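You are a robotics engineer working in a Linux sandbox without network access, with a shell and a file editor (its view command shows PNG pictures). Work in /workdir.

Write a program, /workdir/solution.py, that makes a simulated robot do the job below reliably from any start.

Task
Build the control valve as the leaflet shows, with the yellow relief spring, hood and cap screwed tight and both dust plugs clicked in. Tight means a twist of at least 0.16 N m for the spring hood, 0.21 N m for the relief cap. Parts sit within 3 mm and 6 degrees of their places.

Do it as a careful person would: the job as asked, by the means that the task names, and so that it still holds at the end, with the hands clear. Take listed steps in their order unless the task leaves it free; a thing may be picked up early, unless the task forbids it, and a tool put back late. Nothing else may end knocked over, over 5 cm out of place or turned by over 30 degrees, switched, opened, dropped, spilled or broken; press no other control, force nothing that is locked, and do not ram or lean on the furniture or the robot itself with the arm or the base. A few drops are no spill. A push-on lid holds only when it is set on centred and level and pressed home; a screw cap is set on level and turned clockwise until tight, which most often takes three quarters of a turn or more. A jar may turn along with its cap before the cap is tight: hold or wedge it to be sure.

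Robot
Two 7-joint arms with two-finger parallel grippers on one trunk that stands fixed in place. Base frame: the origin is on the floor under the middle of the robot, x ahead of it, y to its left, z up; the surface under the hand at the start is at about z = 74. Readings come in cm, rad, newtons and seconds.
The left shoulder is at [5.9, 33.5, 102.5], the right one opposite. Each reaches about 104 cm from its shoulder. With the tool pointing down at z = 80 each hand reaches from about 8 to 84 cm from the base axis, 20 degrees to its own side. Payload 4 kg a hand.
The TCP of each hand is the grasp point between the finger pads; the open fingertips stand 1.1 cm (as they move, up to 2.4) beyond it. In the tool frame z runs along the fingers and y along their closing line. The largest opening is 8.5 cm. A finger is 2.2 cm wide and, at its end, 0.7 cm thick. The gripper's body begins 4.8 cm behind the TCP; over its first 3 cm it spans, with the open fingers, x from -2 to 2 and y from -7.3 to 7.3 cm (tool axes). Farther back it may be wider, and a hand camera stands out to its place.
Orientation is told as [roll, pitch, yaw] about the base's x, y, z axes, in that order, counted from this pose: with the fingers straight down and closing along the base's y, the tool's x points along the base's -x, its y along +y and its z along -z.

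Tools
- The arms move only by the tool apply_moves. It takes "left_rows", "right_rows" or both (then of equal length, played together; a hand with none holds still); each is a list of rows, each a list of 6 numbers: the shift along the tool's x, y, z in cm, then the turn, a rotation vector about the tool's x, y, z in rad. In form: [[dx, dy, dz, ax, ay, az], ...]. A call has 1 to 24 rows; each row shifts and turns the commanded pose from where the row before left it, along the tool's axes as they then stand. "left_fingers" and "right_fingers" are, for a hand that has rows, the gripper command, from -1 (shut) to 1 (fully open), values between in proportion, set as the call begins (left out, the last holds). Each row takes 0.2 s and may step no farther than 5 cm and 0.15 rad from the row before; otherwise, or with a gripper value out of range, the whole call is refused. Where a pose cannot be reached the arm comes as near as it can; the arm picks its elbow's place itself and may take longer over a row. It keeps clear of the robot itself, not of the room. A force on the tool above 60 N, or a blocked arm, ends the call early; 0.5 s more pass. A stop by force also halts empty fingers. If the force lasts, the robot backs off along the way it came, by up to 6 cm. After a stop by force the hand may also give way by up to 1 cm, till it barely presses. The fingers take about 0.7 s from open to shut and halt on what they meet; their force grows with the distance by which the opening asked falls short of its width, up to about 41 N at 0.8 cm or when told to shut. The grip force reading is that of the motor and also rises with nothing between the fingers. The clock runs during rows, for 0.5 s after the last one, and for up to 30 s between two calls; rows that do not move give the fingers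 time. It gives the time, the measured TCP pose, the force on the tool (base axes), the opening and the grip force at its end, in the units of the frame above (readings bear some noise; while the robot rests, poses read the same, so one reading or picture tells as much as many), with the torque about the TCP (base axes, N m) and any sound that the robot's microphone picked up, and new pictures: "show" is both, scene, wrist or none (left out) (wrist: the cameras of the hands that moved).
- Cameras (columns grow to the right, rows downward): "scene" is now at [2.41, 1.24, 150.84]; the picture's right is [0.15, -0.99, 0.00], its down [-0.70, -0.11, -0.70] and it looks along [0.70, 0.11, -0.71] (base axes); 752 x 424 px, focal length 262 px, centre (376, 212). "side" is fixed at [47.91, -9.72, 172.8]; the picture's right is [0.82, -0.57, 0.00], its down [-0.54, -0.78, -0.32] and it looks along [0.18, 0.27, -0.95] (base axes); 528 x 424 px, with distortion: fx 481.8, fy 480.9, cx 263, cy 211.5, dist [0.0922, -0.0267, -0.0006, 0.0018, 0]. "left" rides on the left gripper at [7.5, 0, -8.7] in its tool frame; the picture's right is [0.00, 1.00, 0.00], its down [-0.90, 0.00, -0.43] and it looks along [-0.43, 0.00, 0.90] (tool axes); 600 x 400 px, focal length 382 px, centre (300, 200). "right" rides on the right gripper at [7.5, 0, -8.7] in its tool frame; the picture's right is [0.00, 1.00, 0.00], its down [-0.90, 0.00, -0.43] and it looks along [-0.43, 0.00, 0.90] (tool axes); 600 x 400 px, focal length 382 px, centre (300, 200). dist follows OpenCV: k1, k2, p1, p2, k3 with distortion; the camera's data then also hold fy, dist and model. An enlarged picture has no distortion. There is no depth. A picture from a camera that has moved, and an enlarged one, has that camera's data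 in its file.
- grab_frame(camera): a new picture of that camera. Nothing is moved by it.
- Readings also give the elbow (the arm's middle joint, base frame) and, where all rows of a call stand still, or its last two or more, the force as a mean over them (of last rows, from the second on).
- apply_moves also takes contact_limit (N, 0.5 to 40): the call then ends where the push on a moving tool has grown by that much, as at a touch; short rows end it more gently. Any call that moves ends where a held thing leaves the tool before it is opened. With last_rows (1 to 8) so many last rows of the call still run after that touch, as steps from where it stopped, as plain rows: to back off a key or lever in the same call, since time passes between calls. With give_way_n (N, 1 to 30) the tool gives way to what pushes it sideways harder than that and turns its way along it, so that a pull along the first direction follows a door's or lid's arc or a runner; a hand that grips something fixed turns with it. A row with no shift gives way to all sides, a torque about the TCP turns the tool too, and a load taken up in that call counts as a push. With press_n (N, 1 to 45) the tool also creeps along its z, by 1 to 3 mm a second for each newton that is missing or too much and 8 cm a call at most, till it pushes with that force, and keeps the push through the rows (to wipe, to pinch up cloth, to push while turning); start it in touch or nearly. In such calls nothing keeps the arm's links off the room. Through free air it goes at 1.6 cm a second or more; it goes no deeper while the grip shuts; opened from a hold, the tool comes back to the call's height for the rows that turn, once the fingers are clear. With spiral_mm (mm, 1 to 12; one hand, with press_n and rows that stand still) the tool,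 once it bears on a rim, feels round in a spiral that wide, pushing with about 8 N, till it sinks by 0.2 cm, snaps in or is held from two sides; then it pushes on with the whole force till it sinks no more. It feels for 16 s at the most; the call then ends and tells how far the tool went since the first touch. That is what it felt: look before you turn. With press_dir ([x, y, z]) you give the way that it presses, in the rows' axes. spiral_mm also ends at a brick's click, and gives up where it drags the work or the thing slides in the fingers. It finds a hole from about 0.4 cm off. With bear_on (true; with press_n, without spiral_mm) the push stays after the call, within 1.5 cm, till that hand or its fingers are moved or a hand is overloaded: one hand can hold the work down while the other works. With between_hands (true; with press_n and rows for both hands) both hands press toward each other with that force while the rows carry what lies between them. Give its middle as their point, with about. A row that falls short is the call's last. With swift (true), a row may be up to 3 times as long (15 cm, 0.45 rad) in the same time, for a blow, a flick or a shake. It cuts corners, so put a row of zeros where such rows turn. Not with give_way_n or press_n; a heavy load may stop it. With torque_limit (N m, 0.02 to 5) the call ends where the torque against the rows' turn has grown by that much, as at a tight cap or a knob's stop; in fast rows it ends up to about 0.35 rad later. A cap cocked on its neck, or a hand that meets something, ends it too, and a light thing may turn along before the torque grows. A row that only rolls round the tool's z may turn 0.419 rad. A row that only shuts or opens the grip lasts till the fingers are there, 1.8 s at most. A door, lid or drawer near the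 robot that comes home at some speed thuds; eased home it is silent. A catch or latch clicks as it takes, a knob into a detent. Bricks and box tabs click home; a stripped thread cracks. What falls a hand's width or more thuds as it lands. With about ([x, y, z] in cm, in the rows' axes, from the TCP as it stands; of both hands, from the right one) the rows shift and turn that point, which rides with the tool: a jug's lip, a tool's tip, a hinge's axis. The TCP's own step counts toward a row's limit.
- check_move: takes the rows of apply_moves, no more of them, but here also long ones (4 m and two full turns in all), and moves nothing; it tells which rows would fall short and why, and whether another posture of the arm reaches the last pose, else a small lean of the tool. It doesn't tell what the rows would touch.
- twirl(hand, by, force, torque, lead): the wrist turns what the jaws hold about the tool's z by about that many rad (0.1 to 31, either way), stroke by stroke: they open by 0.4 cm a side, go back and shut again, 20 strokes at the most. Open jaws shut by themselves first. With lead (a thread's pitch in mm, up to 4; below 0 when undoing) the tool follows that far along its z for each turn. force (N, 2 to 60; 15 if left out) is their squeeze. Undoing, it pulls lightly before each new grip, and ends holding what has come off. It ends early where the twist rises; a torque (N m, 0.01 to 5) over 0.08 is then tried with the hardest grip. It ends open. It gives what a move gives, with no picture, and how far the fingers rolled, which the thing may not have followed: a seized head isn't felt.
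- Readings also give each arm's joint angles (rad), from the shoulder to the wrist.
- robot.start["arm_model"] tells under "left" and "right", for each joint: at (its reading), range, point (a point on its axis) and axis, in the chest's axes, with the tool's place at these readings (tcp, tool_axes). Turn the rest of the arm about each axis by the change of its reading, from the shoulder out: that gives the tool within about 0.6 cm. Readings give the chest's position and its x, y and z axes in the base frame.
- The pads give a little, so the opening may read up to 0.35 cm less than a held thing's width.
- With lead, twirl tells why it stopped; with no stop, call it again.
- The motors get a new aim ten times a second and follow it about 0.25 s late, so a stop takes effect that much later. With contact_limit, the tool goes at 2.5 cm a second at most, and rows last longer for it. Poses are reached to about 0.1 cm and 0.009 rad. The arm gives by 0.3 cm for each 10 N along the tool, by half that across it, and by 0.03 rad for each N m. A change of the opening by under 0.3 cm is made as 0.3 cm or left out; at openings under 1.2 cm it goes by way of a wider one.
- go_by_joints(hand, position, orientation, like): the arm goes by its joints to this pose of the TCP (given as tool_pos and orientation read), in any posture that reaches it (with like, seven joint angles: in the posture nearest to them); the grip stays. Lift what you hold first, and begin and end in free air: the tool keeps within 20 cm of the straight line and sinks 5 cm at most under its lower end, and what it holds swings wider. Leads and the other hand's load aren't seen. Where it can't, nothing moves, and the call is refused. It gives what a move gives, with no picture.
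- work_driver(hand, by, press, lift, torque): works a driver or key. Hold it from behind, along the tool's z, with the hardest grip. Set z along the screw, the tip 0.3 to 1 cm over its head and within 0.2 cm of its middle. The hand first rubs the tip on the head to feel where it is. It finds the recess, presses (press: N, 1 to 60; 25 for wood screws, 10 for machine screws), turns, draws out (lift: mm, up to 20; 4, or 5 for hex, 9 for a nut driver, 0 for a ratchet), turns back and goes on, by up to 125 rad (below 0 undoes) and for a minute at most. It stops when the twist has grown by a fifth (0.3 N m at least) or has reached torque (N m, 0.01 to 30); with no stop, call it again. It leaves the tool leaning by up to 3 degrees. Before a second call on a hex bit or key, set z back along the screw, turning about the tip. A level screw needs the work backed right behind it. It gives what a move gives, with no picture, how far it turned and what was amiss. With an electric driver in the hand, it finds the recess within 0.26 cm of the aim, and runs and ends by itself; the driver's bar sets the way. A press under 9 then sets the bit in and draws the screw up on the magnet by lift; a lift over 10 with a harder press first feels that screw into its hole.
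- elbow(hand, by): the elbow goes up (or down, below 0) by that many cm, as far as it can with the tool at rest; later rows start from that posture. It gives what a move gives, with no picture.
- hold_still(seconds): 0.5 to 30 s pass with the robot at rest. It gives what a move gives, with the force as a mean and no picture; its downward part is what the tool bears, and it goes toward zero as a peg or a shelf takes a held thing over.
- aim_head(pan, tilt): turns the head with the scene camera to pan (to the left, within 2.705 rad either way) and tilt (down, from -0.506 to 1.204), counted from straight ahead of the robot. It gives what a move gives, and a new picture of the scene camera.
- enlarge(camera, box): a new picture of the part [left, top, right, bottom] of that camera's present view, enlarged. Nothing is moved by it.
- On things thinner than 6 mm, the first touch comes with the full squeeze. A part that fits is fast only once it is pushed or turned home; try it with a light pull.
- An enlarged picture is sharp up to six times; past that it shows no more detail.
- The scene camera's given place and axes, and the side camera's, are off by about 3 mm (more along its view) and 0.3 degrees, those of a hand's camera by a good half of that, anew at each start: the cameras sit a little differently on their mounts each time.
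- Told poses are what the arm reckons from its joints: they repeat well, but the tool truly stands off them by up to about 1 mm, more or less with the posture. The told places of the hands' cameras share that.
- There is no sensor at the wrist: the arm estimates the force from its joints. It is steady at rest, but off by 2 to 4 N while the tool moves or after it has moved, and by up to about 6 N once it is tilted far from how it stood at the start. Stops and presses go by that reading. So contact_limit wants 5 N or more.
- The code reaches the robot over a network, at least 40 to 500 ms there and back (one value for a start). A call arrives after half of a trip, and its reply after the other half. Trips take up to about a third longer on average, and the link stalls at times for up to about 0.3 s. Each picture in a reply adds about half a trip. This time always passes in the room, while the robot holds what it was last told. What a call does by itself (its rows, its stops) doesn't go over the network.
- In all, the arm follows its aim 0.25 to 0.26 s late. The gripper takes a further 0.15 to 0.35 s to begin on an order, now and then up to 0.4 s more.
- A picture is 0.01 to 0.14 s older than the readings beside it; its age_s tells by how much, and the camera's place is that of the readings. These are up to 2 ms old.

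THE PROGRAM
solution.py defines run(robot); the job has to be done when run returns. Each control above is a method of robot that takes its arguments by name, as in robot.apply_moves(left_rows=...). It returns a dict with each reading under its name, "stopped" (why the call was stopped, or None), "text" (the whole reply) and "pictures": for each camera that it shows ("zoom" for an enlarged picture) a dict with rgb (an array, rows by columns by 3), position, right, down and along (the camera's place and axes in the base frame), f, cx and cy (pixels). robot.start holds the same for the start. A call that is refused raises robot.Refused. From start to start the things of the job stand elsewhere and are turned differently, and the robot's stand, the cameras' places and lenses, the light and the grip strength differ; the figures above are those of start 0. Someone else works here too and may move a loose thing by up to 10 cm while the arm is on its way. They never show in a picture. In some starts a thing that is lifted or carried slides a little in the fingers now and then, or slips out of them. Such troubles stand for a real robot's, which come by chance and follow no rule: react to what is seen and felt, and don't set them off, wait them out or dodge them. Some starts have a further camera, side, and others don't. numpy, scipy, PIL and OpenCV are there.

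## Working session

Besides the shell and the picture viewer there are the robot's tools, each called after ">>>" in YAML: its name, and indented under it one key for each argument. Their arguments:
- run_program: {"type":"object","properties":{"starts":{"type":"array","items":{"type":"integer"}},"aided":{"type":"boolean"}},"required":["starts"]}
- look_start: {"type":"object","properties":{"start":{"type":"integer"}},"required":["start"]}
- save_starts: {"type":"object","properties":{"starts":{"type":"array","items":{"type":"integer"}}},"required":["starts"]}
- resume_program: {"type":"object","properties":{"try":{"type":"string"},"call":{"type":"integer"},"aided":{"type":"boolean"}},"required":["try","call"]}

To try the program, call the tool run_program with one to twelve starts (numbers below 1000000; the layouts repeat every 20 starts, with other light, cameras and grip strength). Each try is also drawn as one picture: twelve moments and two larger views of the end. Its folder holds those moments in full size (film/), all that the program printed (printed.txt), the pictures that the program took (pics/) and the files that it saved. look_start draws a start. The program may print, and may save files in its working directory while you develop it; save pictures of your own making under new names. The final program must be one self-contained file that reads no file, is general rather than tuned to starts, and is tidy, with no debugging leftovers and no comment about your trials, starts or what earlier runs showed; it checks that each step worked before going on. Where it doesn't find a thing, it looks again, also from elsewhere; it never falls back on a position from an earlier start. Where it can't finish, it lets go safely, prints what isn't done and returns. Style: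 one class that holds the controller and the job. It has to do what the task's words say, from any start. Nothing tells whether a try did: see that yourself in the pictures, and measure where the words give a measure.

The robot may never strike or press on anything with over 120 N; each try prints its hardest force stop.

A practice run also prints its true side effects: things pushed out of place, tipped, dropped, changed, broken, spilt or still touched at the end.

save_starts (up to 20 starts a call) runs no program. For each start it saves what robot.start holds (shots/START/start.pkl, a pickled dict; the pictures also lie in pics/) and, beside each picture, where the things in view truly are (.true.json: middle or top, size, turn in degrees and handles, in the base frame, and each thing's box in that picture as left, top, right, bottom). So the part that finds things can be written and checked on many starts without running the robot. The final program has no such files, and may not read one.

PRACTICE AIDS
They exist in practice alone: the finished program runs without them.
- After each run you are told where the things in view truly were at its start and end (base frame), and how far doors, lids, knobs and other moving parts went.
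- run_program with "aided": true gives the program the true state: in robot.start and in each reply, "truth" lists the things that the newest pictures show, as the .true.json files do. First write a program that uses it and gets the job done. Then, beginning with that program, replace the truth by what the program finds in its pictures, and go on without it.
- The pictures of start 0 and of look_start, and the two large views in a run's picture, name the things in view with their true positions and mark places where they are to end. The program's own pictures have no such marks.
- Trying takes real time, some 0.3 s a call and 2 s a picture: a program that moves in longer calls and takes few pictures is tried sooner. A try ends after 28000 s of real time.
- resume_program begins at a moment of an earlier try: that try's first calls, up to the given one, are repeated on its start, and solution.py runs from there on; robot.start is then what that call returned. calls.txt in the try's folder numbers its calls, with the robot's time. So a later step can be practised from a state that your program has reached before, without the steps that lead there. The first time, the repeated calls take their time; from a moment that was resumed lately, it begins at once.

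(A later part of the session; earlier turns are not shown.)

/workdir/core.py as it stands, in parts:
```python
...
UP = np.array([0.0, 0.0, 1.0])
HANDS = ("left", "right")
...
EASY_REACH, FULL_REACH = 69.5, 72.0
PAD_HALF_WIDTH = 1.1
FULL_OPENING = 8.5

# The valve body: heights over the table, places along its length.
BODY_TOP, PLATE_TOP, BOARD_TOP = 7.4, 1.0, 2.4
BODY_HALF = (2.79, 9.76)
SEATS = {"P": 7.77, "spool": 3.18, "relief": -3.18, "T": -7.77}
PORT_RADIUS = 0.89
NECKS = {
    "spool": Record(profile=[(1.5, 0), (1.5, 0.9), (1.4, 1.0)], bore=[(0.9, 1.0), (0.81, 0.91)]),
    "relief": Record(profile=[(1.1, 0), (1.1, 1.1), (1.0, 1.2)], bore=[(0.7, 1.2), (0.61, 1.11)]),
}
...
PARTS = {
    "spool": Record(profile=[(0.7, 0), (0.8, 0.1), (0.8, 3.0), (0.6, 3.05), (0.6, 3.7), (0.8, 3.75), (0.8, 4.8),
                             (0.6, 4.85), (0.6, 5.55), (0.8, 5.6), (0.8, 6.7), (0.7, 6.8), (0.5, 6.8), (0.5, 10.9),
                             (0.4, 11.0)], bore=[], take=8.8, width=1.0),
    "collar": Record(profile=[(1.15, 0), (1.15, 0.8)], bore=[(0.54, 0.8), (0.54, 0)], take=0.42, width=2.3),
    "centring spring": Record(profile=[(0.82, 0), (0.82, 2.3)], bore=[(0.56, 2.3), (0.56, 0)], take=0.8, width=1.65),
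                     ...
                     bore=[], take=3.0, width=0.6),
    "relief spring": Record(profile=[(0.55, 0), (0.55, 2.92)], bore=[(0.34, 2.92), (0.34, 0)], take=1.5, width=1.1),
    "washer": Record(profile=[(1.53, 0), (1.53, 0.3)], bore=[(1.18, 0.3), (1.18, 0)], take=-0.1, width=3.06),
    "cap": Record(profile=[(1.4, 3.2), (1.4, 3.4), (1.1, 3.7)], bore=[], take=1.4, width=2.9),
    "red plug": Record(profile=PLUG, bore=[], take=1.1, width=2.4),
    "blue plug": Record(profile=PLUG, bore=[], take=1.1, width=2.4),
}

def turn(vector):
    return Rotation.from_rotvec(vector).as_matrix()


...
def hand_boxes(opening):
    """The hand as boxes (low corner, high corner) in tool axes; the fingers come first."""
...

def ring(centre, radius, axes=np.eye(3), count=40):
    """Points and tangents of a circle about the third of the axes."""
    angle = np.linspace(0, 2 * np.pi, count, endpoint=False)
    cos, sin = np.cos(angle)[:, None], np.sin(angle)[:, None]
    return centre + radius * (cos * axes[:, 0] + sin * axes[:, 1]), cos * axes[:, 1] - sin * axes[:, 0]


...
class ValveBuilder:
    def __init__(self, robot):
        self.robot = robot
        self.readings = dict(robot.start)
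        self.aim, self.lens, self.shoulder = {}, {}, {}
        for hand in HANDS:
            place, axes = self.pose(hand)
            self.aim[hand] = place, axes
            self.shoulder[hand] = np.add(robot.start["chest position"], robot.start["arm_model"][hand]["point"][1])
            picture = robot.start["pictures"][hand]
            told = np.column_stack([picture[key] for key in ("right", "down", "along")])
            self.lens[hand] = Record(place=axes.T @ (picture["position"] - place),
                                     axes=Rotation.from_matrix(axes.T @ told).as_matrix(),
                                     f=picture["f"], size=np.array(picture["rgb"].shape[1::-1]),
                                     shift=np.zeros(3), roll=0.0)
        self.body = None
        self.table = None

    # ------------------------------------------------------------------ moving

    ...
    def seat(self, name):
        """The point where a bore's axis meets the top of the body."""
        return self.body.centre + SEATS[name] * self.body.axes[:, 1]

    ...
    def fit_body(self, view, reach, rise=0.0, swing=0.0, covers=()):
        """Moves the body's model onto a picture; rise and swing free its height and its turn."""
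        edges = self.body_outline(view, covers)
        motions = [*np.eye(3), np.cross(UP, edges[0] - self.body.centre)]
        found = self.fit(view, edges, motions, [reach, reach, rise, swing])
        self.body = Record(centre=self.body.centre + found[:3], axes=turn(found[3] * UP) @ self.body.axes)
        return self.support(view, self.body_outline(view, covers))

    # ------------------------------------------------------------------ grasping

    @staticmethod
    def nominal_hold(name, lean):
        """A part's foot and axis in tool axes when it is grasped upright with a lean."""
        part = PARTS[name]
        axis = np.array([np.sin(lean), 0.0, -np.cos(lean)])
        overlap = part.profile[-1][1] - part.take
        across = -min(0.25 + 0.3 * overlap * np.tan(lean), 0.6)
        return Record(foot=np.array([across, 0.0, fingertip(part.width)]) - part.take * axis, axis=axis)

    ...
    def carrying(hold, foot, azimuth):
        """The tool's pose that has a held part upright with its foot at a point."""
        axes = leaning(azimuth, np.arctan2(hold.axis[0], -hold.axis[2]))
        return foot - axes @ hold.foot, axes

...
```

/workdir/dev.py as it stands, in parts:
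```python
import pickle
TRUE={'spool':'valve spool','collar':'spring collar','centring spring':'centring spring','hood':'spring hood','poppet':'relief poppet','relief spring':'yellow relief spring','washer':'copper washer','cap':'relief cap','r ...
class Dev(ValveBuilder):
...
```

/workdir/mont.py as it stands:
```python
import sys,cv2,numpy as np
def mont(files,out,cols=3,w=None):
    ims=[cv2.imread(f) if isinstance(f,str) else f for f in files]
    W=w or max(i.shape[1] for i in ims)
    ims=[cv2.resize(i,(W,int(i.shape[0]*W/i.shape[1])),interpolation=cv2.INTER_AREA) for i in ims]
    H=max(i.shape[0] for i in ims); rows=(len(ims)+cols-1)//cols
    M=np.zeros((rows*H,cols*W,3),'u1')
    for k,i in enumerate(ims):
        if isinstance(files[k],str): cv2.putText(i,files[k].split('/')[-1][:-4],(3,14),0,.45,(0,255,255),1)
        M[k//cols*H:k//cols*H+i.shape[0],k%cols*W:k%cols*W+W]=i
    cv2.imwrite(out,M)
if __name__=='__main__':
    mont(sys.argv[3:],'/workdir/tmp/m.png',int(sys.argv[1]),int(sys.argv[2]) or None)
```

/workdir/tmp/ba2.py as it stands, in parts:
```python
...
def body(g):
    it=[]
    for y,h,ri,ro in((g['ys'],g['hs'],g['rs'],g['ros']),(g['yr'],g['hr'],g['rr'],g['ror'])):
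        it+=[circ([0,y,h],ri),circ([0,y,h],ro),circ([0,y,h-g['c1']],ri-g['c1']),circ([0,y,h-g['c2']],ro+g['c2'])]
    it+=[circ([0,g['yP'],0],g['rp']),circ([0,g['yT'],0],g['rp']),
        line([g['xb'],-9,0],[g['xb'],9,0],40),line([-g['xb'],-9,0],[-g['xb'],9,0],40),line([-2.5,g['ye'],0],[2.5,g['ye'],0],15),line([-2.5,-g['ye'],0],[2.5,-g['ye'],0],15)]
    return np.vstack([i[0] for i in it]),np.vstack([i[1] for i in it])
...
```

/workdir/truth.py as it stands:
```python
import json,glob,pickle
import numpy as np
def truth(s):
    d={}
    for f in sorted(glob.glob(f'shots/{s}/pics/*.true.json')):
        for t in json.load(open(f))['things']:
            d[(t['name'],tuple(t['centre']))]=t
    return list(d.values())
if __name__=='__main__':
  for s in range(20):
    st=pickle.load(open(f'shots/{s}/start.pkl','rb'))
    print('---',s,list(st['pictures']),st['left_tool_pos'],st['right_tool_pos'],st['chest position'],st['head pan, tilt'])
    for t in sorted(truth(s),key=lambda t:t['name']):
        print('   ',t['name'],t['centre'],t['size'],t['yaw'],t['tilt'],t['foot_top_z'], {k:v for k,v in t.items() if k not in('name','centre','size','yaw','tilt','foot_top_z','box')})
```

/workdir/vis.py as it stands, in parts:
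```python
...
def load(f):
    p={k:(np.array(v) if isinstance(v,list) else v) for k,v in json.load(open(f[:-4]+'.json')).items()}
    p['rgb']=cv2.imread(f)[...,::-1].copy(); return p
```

```bash
cd /workdir && cut -c1-230 runs/007_start0/log.txt | head -32; ls runs/007_start0/v*; python3 mont.py 3 600 runs/007_start0/v0{02,05,06,09,10,13,14,21,22}.png
```

```text
[17.4] calib True [0.13, -0.26, 0.03] 0.02
[19.2] calib True [-0.02, -0.07, -0.19] 0.02
[23.0] body 0.98 0.98 [70.96, 9.97, 81.38] [1.0, -0.0, 0.0]
[33.2]    ! apply_moves stopped in row 12 (left hand): the force on the tool changed by as much as was asked; the commanded pose now lies on the row's line, as far along as t []
[33.2] touch spool 81.37 [-0.6, 0.5, 1.7]
[38.9]    ! apply_moves stopped in row 13 (left hand): the force on the tool changed by as much as was asked; the commanded pose now lies on the row's line, as far along as t []
[38.9] touch spool 82.36 [-2.7, -0.1, 1.9]
[44.8]    ! apply_moves stopped in row 13 (left hand): the force on the tool changed by as much as was asked; the commanded pose now lies on the row's line, as far along as t []
[44.8] touch relief 82.55 [-1.4, -1.7, 3.1]
[57.5] == spool found [74.37, 31.09, 74.5] true [([74.4, 31.1, 80.0], 0, [74.5, 85.5], -66.0)] 0.91
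[62.2] grip 0.99 41.4 [-2.4, -0.7, 1.8] [0.01, 0.02, -0.02]
[66.9] held [-0.01, -0.01, 0.06] pitch 0.01 0.85 body [0.03, -0.01, 0.0] 0.95 est foot [67.61, 14.17, 83.35] [([67.6, 14.2, 88.9], 0, [83.4, 94.4], -82.0)]
[74.5] above [-0.04, 0.04, -0.01] [-0.8, 0.8, -2.3]
[86.7]    ! apply_moves stopped in row 17 (left hand): the force on the tool changed by as much as was asked; the commanded pose now lies on the row's line, as far along as t []
[86.7] insert False foot [0.01, 0.05, -5.83] [1.1, -0.9, 1.2]
[90.3] after [([71.0, 13.2, 81.1], 0, [75.6, 86.6], -81.0)]
[97.1] == collar found [67.95, 28.3, 76.4] true [([68.0, 28.3, 76.8], 0, [76.4, 77.2], -66.0), ([65.8, 33.4, 76.8], 0, [76.4, 77.2], -66.0)] 0.92
[101.2] grip 2.29 40.4 [-0.5, 0.0, -0.6] [0.06, -0.0, -0.02]
[105.8] held [-0.13, -0.0, 0.12] pitch 1.2 0.96 body [-0.03, 0.02, 0.0] 0.94 est foot [67.49, 14.22, 87.34] [([67.6, 14.2, 87.9], 0, [87.5, 88.3], -79.0), ([65.8, 33.4, 76.8], 0, [76.4, 77.2], -66.0)]
[105.8]    using nominal pitch
[110.5] above [-0.03, 0.02, -0.05] [-0.5, -2.1, 0.2]
[118.3] insert True foot [-0.03, 0.04, 1.09] [1.5, -1.1, 2.4]
[121.8] after [([71.0, 13.2, 82.8], 0, [82.4, 83.2], -78.0), ([65.8, 33.4, 76.8], 0, [76.4, 77.2], -66.0)]
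[128.8] == centring spring found [72.19, 36.17, 76.4] true [([72.2, 36.2, 77.6], 0, [76.4, 78.8], -66.0)] 0.92
[137.4] grip 1.59 40.6 [-1.8, -1.6, 36.7] [0.44, 0.17, 1.17]
[142.5] held [-0.55, 0.05, 0.38] pitch 3.35 0.84 body [0.02, 0.03, 0.0] 0.83 est foot [66.69, 14.76, 85.43] [([66.6, 14.8, 86.0], 4, [84.7, 87.3], -89.0)]
[142.5]    using nominal pitch
[149.9] above [0.09, -0.05, 0.14] [-6.8, 2.8, 5.5]
[152.7]    ! apply_moves stopped in row 10 (left hand): the force on the tool changed by as much as was asked; the commanded pose now lies on the row's line, as far along as t []
[152.7] insert False foot [0.14, -0.15, 4.85] [-2.4, -0.3, 0.4]
[154.0]    ! apply_moves  ['heard: thud']
[156.3] after [([48.4, 2.4, 74.8], 90, [73.7, 76.0], -55.0)]
runs/007_start0/v001.png
runs/007_start0/v002.png
runs/007_start0/v003.png
runs/007_start0/v006.png
runs/007_start0/v007.png
runs/007_start0/v010.png
runs/007_start0/v011.png
runs/007_start0/v014.png
runs/007_start0/v015.png
runs/007_start0/v018.png
runs/007_start0/v019.png
runs/007_start0/v022.png
runs/007_start0/v023.png[ WARN:0@0.011] global loadsave.cpp:275 findDecoder imread_('runs/007_start0/v005.png'): can't open/read file: check file path/integrity
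[ WARN:0@0.015] global loadsave.cpp:275 findDecoder imread_('runs/007_start0/v009.png'): can't open/read file: check file path/integrity
[ WARN:0@0.019] global loadsave.cpp:275 findDecoder imread_('runs/007_start0/v013.png'): can't open/read file: check file path/integrity
[ WARN:0@0.022] global loadsave.cpp:275 findDecoder imread_('runs/007_start0/v021.png'): can't open/read file: check file path/integrity
Traceback (most recent call last):
  File "/workdir/mont.py", line 13, in <module>
    mont(sys.argv[3:],'/workdir/tmp/m.png',int(sys.argv[1]),int(sys.argv[2]) or None)
    ~~~~^^^^^^^^^^^^^^^^^^^^^^^^^^^^^^^^^^^^^^^^^^^^^^^^^^^^^^^^^^^^^^^^^^^^^^^^^^^^^
  File "/workdir/mont.py", line 5, in mont
    ims=[cv2.resize(i,(W,int(i.shape[0]*W/i.shape[1])),interpolation=cv2.INTER_AREA) for i in ims]
                             ^^^^^^^
AttributeError: 'NoneType' object has no attribute 'shape'
```

View /workdir/tmp/m.png

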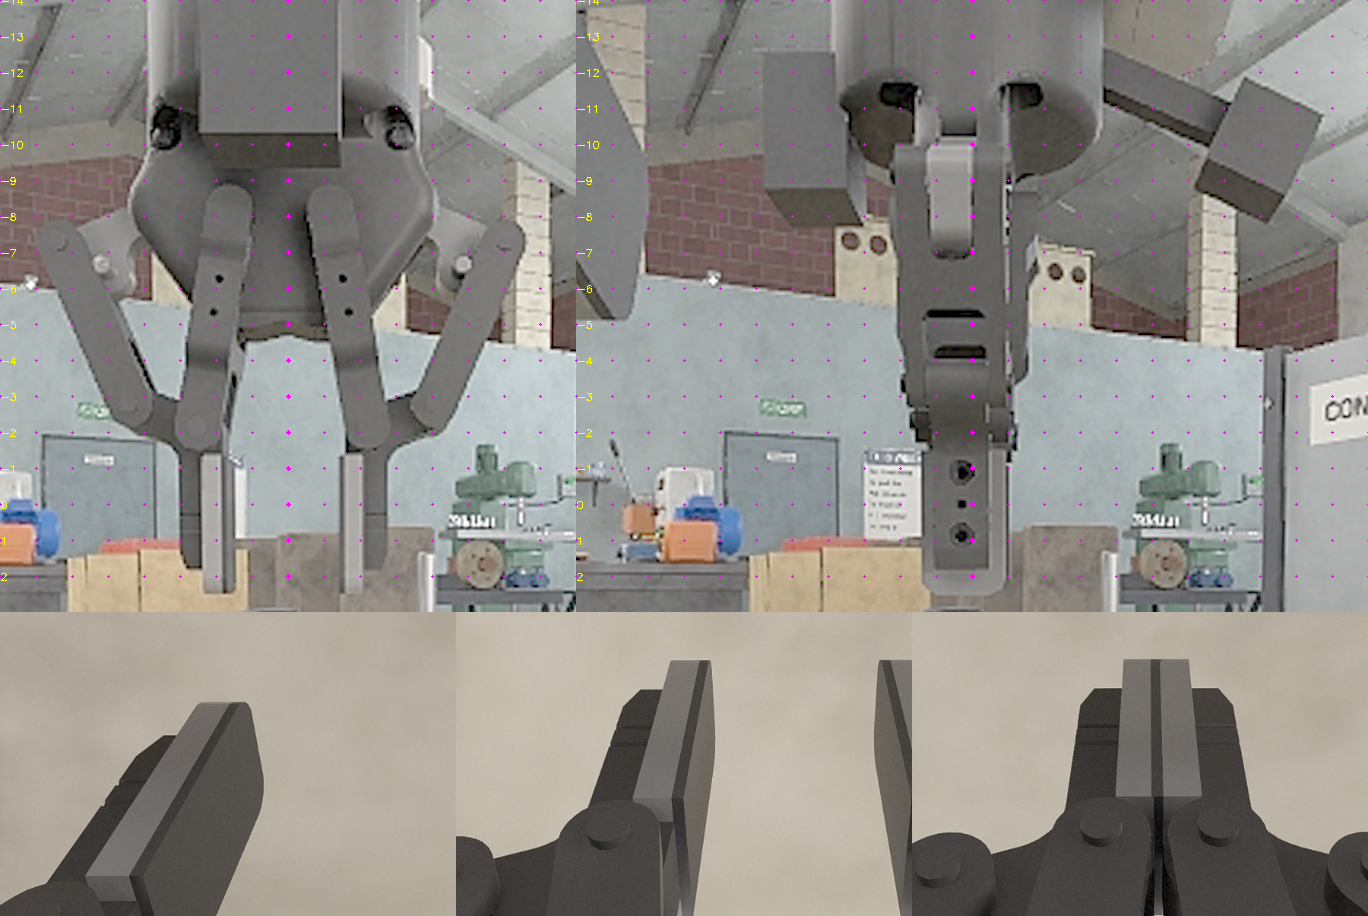

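```bash
cd /workdir && python3 mont.py 3 500 runs/007_start0/v0{06,07,10,11,14,15,22,23}.png runs/007_start0/film/11*
```

```text
(no output)
```

View /workdir/tmp/m.png

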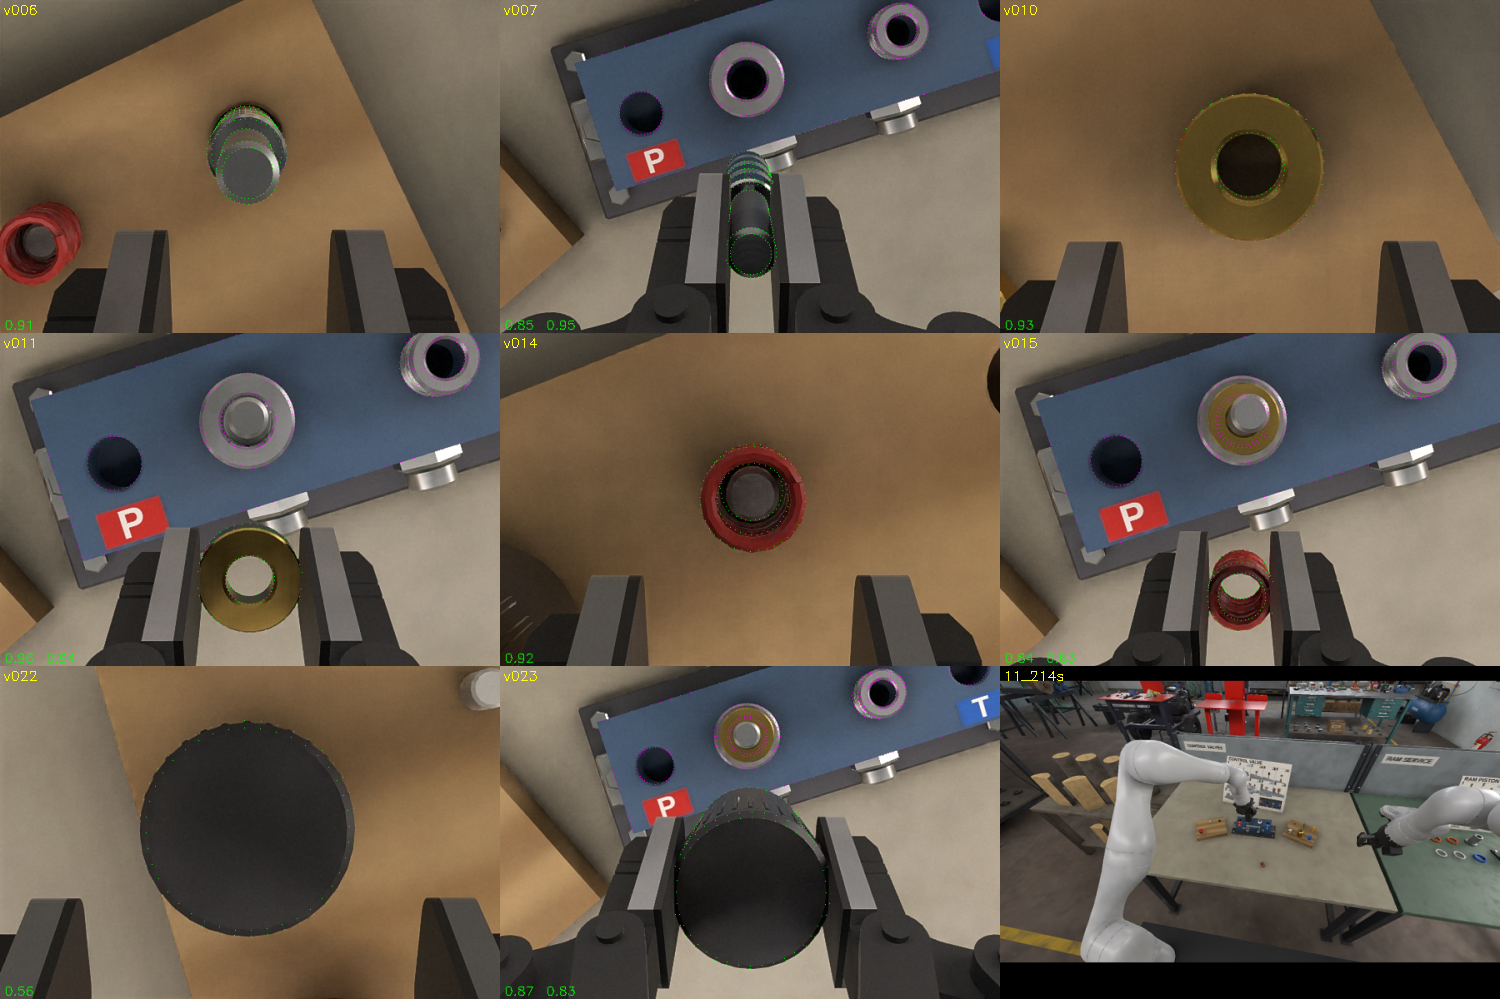

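```bash
cd /workdir
python3 - <<'EOF'
s=open('core.py').read()
s=s.replace('''def ring(centre''','''def hand_points(opening):
    """Points all over the hand's surface, in tool axes."""
    points = []
    for low, high in hand_boxes(opening):
        spacing = 0.7 if high[2] > -4.5 else 1.6
        ticks = [np.linspace(a, b, int(np.ceil((b - a) / spacing)) + 1) for a, b in zip(low, high)]
        grid = np.stack(np.meshgrid(*ticks), axis=-1).reshape(-1, 3)
        points.append(grid[((grid == low) | (grid == high)).any(axis=1)])
    return np.vstack(points)


def post(foot, radius, top):
    """An obstacle as a rounded box that stands on the table: x, y, turn, half sizes, rounding, top."""
    return [foot[0], foot[1], 0.0, 0.0, 0.0, radius, top]


def block(centre, axes, half, top):
    return [centre[0], centre[1], np.arctan2(axes[1, 0], axes[0, 0]), half[0], half[1], 0.0, top]


def clearance(points, obstacles):
    """How far points stay from the obstacles that rise above the lowest of them."""
    obstacles = obstacles[obstacles[:, 6] > points[:, 2].min()]
    if not len(obstacles):
        return np.inf
    points = points[points[:, 2] < obstacles[:, 6].max() + 3]
    x, y, angle, half_x, half_y, rounding, top = obstacles.T
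    dx, dy = points[:, :1] - x, points[:, 1:2] - y
    out_x = np.abs(dx * np.cos(angle) + dy * np.sin(angle)) - half_x
    out_y = np.abs(dy * np.cos(angle) - dx * np.sin(angle)) - half_y
    beside = np.hypot(out_x.clip(0), out_y.clip(0)) + np.maximum(out_x, out_y).clip(max=0) - rounding
    above = points[:, 2:] - top
    return float((np.hypot(beside.clip(0), above.clip(0)) + np.maximum(beside, above).clip(max=0)).min())


def ring(centre''')
s=s.replace('''        self.table = None
''','''        self.table = None
        self.boards, self.leaflet, self.loose, self.fitted = [], [], [], []
''')
s=s.replace('''    # ------------------------------------------------------------------ grasping
''','''    # ------------------------------------------------------------------ planning

    def obstacles(self, without=None, seat=None):
        """All that the hand has to keep off, but for one loose part and for what stands on one seat."""
        centre, axes = self.body.centre, self.body.axes
        things = [block(centre, axes, BODY_HALF, centre[2]),
                  block(centre, axes, PLATE_HALF, self.table + PLATE_TOP + 0.6),
                  block(centre, axes, (1.4, PLATE_HALF[1]), self.table + 3.2)]
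        things += [post(self.seat(name) - 3.2 * axes[:, 0], 1.5, self.table + 5.5) for name in NECKS]
        things += [post(self.seat(name), neck.profile[0][0], centre[2] + neck.profile[-1][1])
                   for name, neck in NECKS.items() if name != seat]
        things += [block(board.centre, board.axes, BOARD_HALF, self.table + BOARD_TOP) for board in self.boards]
        standing = [item for item in self.loose if item is not without]
        standing += [item for item in self.fitted if item.seat != seat]
        for item in standing:
            shape = PARTS[item.name].profile
            things.append(post(item.foot, max(r for r, _ in shape) + (0.3 if item.name == "cap" else 0),
                               item.foot[2] + shape[-1][1]))
        return np.array(things + self.leaflet)

    def travel_height(self):
        """The height at which fingertips and what they hold pass over all parts."""
        tops = [item.foot[2] + PARTS[item.name].profile[-1][1] for item in self.loose + self.fitted]
        return max(tops + [self.body.centre[2] + 1.2]) + 1.3

    def bearing(self, hand, point):
        return np.arctan2(*(point - self.shoulder[hand])[1::-1])

    def costs(self, hand, hold, foot, rise, opening, obstacles, azimuths):
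        """How awkward it is, from each azimuth, to have the hand at a part and higher up by rise."""
        points = hand_points(opening)
        costs = []
        for azimuth in azimuths:
            place, axes = self.carrying(hold, foot, azimuth)
            stretch = max(self.stretch(hand, place + z * UP, axes) for z in (0, rise))
            if stretch > FULL_REACH:
                costs.append(np.inf)
                continue
            room = clearance(place + points @ axes.T, obstacles)
            costs.append(np.inf if room < 0.1 else 3 * max(1.6 - room, 0) ** 2 + 0.4 * max(stretch - EASY_REACH, 0) ** 2
                         + 0.5 * (azimuth - self.bearing(hand, foot)) ** 2)
        return np.array(costs)

    def pick_azimuth(self, hand, lean, item):
        """The best azimuth to take a part from, and its cost."""
        part = PARTS[item.name]
        azimuths = item.flats + np.pi / 3 * np.arange(-2, 3) if item.name == "cap" else AZIMUTHS
        azimuths = azimuths[np.abs(azimuths) <= AZIMUTHS[-1]]
        costs = self.costs(hand, self.nominal_hold(item.name, lean), item.foot, self.lift_for(item) - item.foot[2],
                           part.width + GAP, self.obstacles(without=item), azimuths)
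        return azimuths[costs.argmin()], costs.min()

    def lift_for(self, item):
        """The height at which a part's foot is carried."""
        return self.body.centre[2] + 2.4 if item.name == "spool" else self.travel_height()

    def place_azimuth(self, hand, hold, step):
        """The best azimuth to put a part in from, and its cost; for a screw, that at which its strokes begin."""
        costs = self.costs(hand, hold, self.seat(step.seat) + step.rest * UP, step.entry - step.rest + 1,
                           PARTS[step.name].width + GAP, self.obstacles(seat=step.seat), AZIMUTHS)
        azimuths = AZIMUTHS
        if step.twist:
            span = round(STROKE / (AZIMUTHS[1] - AZIMUTHS[0]))
            costs = np.lib.stride_tricks.sliding_window_view(costs, span + 1).max(axis=1)
            azimuths = AZIMUTHS[span:]
        return azimuths[costs.argmin()], costs.min()

    def plan(self, item, step):
        """The hand and the lean that suit both taking a part and putting it in."""
        options = []
        for hand in HANDS:
            for lean in LEANS:
                cost = self.place_azimuth(hand, self.nominal_hold(step.name, lean), step)[1] + 6 * (lean - 0.3) ** 2
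                if np.isfinite(cost):
                    options.append((cost + self.pick_azimuth(hand, lean, item)[1], hand, lean))
        return min(options, default=(np.inf, None, None))

    # ------------------------------------------------------------------ grasping
''')
s=s.replace('''PORT_RADIUS = 0.89
''','''PLATE_HALF = (4.7, 12.3)
BOARD_HALF = (7.0, 8.5)
PORT_RADIUS = 0.89
''')
s=s.replace('''FULL_OPENING = 8.5
''','''FULL_OPENING = 8.5
GAP = 1.2
AZIMUTHS = np.radians(np.arange(-105, 106, 7.5))
LEANS = (0.25, 0.33, 0.41, 0.5, 0.6, 0.7, 0.8)
STROKE = np.pi / 3
''')
s=s.replace('''

def turn(vector)''','''
# The leaflet's steps.  Heights of the part's foot over the body's top: where it begins to enter, and where it rests.
STEPS = [Record(name=name, seat=seat, entry=entry, rest=rest, twist=twist) for name, seat, entry, rest, twist in (
    ("spool", "spool", 1.0, -5.8, 0), ("collar", "spool", 5.2, 1.0, 0), ("centring spring", "spool", 5.2, 1.8, 0),
    ("collar", "spool", 5.2, 4.2, 0), ("hood", "spool", 5.2, 0.0, 0.16),
    ("poppet", "relief", 1.2, -1.3, 0), ("relief spring", "relief", 2.9, 0.2, 0), ("washer", "relief", 3.2, 0.0, 0),
    ("cap", "relief", 3.2, 0.3, 0.21), ("red plug", "P", 0.0, -0.9, 0), ("blue plug", "T", 0.0, -0.9, 0))]


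def turn(vector)''',1)
open('core.py','w').write(s)
EOF
cat > tmp/plantest.py <<'EOF'
import sys,time; sys.path.insert(0,'.')
from core import *
import pickle
from truth import truth
TRUE={'spool':'valve spool','collar':'spring collar','centring spring':'centring spring','hood':'spring hood','poppet':'relief poppet','relief spring':'yellow relief spring','washer':'copper washer','cap':'relief cap','red plug':'red dust plug','blue plug':'blue dust plug'}
INV={v:k for k,v in TRUE.items()}; INV['green relief spring']='relief spring'
BY=[(70.9,9.9),(71,5),(71,0),(76,-.4),(71,5),(71,5),(71,5),(71,5),(71,5),(71,5),(71,15),(71,5),(71,5),(71,5),(70.5,13),(71,14),(71,5),(71,15),(71,10),(71,10)]
for k in range(20):
    st=pickle.load(open(f'shots/{k}/start.pkl','rb')); s=ValveBuilder(Record(start=st)); s.table=74.; s.body=Record(centre=np.r_[BY[k],81.4],axes=np.eye(3))
    for t in truth(k):
        if t['name'] in INV: s.loose.append(Record(name=INV[t['name']],foot=np.r_[t['centre'][:2],t['foot_top_z'][0]],flats=np.radians(t['yaw']+90),green='green' in t['name']))
    out=[];t0=time.time()
    for step in STEPS:
        it=[i for i in s.loose if i.name==step.name and not i.green][0]
        c,h,l=s.plan(it,step)
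        out.append(f"{h[0]}{l:.2f}/{np.degrees(s.pick_azimuth(h,l,it)[0]):.0f}/{np.degrees(s.place_azimuth(h,s.nominal_hold(step.name,l),step)[0]):.0f}"+(f'({c:.0f})' if c>1.5 else '') if np.isfinite(c) else 'XXXX')
        s.loose=[i for i in s.loose if i is not it]; s.fitted.append(Record(name=step.name,seat=step.seat,foot=s.seat(step.seat)+step.rest*UP))
    print(k,*[o.replace('0.','') for o in out],round(time.time()-t0))
EOF
python3 tmp/plantest.py
```

```text
0 l33/0/-15 l33/-7/-15 l33/82/-15 l33/22/-15 l33/7/15 l50/-15/22 r33/7/38 XXXX r60/38/82 l33/7/-82 r33/15/75 2
1 l33/-7/-22 l33/-22/-22 l33/68/-22 l33/7/-22 l33/7/7 r70/38/30 r33/7/38 XXXX r50/52/90 l33/0/-82 r33/7/75 2
2 l33/-7/-22 l33/-15/-22 l25/-45/-22 l33/7/-22 l33/0/7 XXXX r33/0/38 XXXX r41/-47/90 l33/0/-82 r33/0/75 2
3 l33/-7/-22 l33/-15/-22 l33/90/-22(2) r41/60/30 l41/0/7 r33/7/38 r33/0/38 XXXX r60/38/82 l33/-7/-75 r33/0/68 2
4 l33/-7/-22 l33/-7/-22 l25/-53/-22 l33/0/-22 l33/0/7 r33/30/38 r33/7/38 XXXX r50/47/90 l33/0/-82 r33/15/75 2
5 l33/-7/-22 l25/-22/-22 l33/68/-22 l33/0/-22 l33/7/7 r33/38/38 r33/7/38 XXXX r50/-41/90 l33/7/-82 r33/0/75 2
6 l33/-7/-22 l33/-15/-22 l33/82/-22 r50/53/30 l33/0/7 r33/15/38 r33/0/38 XXXX r50/60/90 l33/0/-82 r33/0/75 2
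7 l33/-15/-22 r33/45/30 r41/45/30 r33/53/30 l33/-7/7 r33/7/38 r33/7/38 XXXX r50/61/90 l33/-7/-82 r33/7/75 2
8 l33/0/-22 l33/-15/-22 l33/75/-22 l33/15/-22 l33/7/7 r33/53/38(3) r33/7/38 XXXX r50/59/90 l33/7/-82 r33/7/75 2
9 l33/-7/-22 l33/-15/-22 l33/68/-22 l33/15/-22 l33/7/7 r80/90/30(7) r33/7/38 XXXX r50/54/90 l33/7/-82 r33/7/75 2
10 l33/0/-15 l33/7/-15 l33/30/-15 l33/7/-15 l33/7/15 r50/15/38 r41/15/38 XXXX r60/62/82 l33/15/-82 r33/15/68 1
11 l33/-7/-22 l33/15/-22 l33/53/-22 l33/22/-22 l33/0/7 r33/30/38 r33/7/38 XXXX r50/58/90 l33/0/-82 r33/7/75 2
12 l33/-7/-22 l25/-22/-22 l33/68/-22 l33/38/-22 l33/7/7 r41/38/30 r33/0/38 XXXX r50/20/90 l33/7/-82 r33/7/75 2
13 l33/0/-22 l33/-7/-22 l25/-45/-22 l41/0/-22 l33/0/7 r33/22/38 r33/7/38 XXXX r50/48/90 l33/0/-82 r33/7/75 2
14 l33/0/-15 l33/-7/-15 l33/82/-15 l33/22/-15 l33/15/15 r50/30/38 r33/15/38 XXXX r60/-36/82 l33/7/-82 r33/7/75 2
15 l33/0/-15 l33/15/-15 l33/45/-15 l33/15/-15 l33/7/15 r41/7/38 r41/15/38 XXXX r60/44/82 l33/15/-82 r33/22/75 2
16 l33/-7/-22 l25/-22/-22 l33/68/-22 l33/7/-22 l33/7/7 l25/-22/-75(3) r33/7/38 XXXX r50/40/90 l33/0/-82 r33/7/75 2
17 l33/0/-15 l25/-15/-15 l33/68/-15 l33/7/-15 l33/15/15 l41/-7/30 r41/7/38 XXXX r60/51/82 l33/15/-82 r33/15/68 1
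18 l33/-7/-15 l25/-22/-15 l33/60/-15 l33/0/-15 l33/7/15 r50/15/30 r33/7/38 XXXX r60/58/82 l33/7/-82 r33/7/75 2
19 l33/0/-15 l33/-15/-15 l33/75/-15 l33/15/-15 l33/7/15 XXXX r33/7/38 XXXX r60/51/82 l33/7/-82 r33/15/75 2
```

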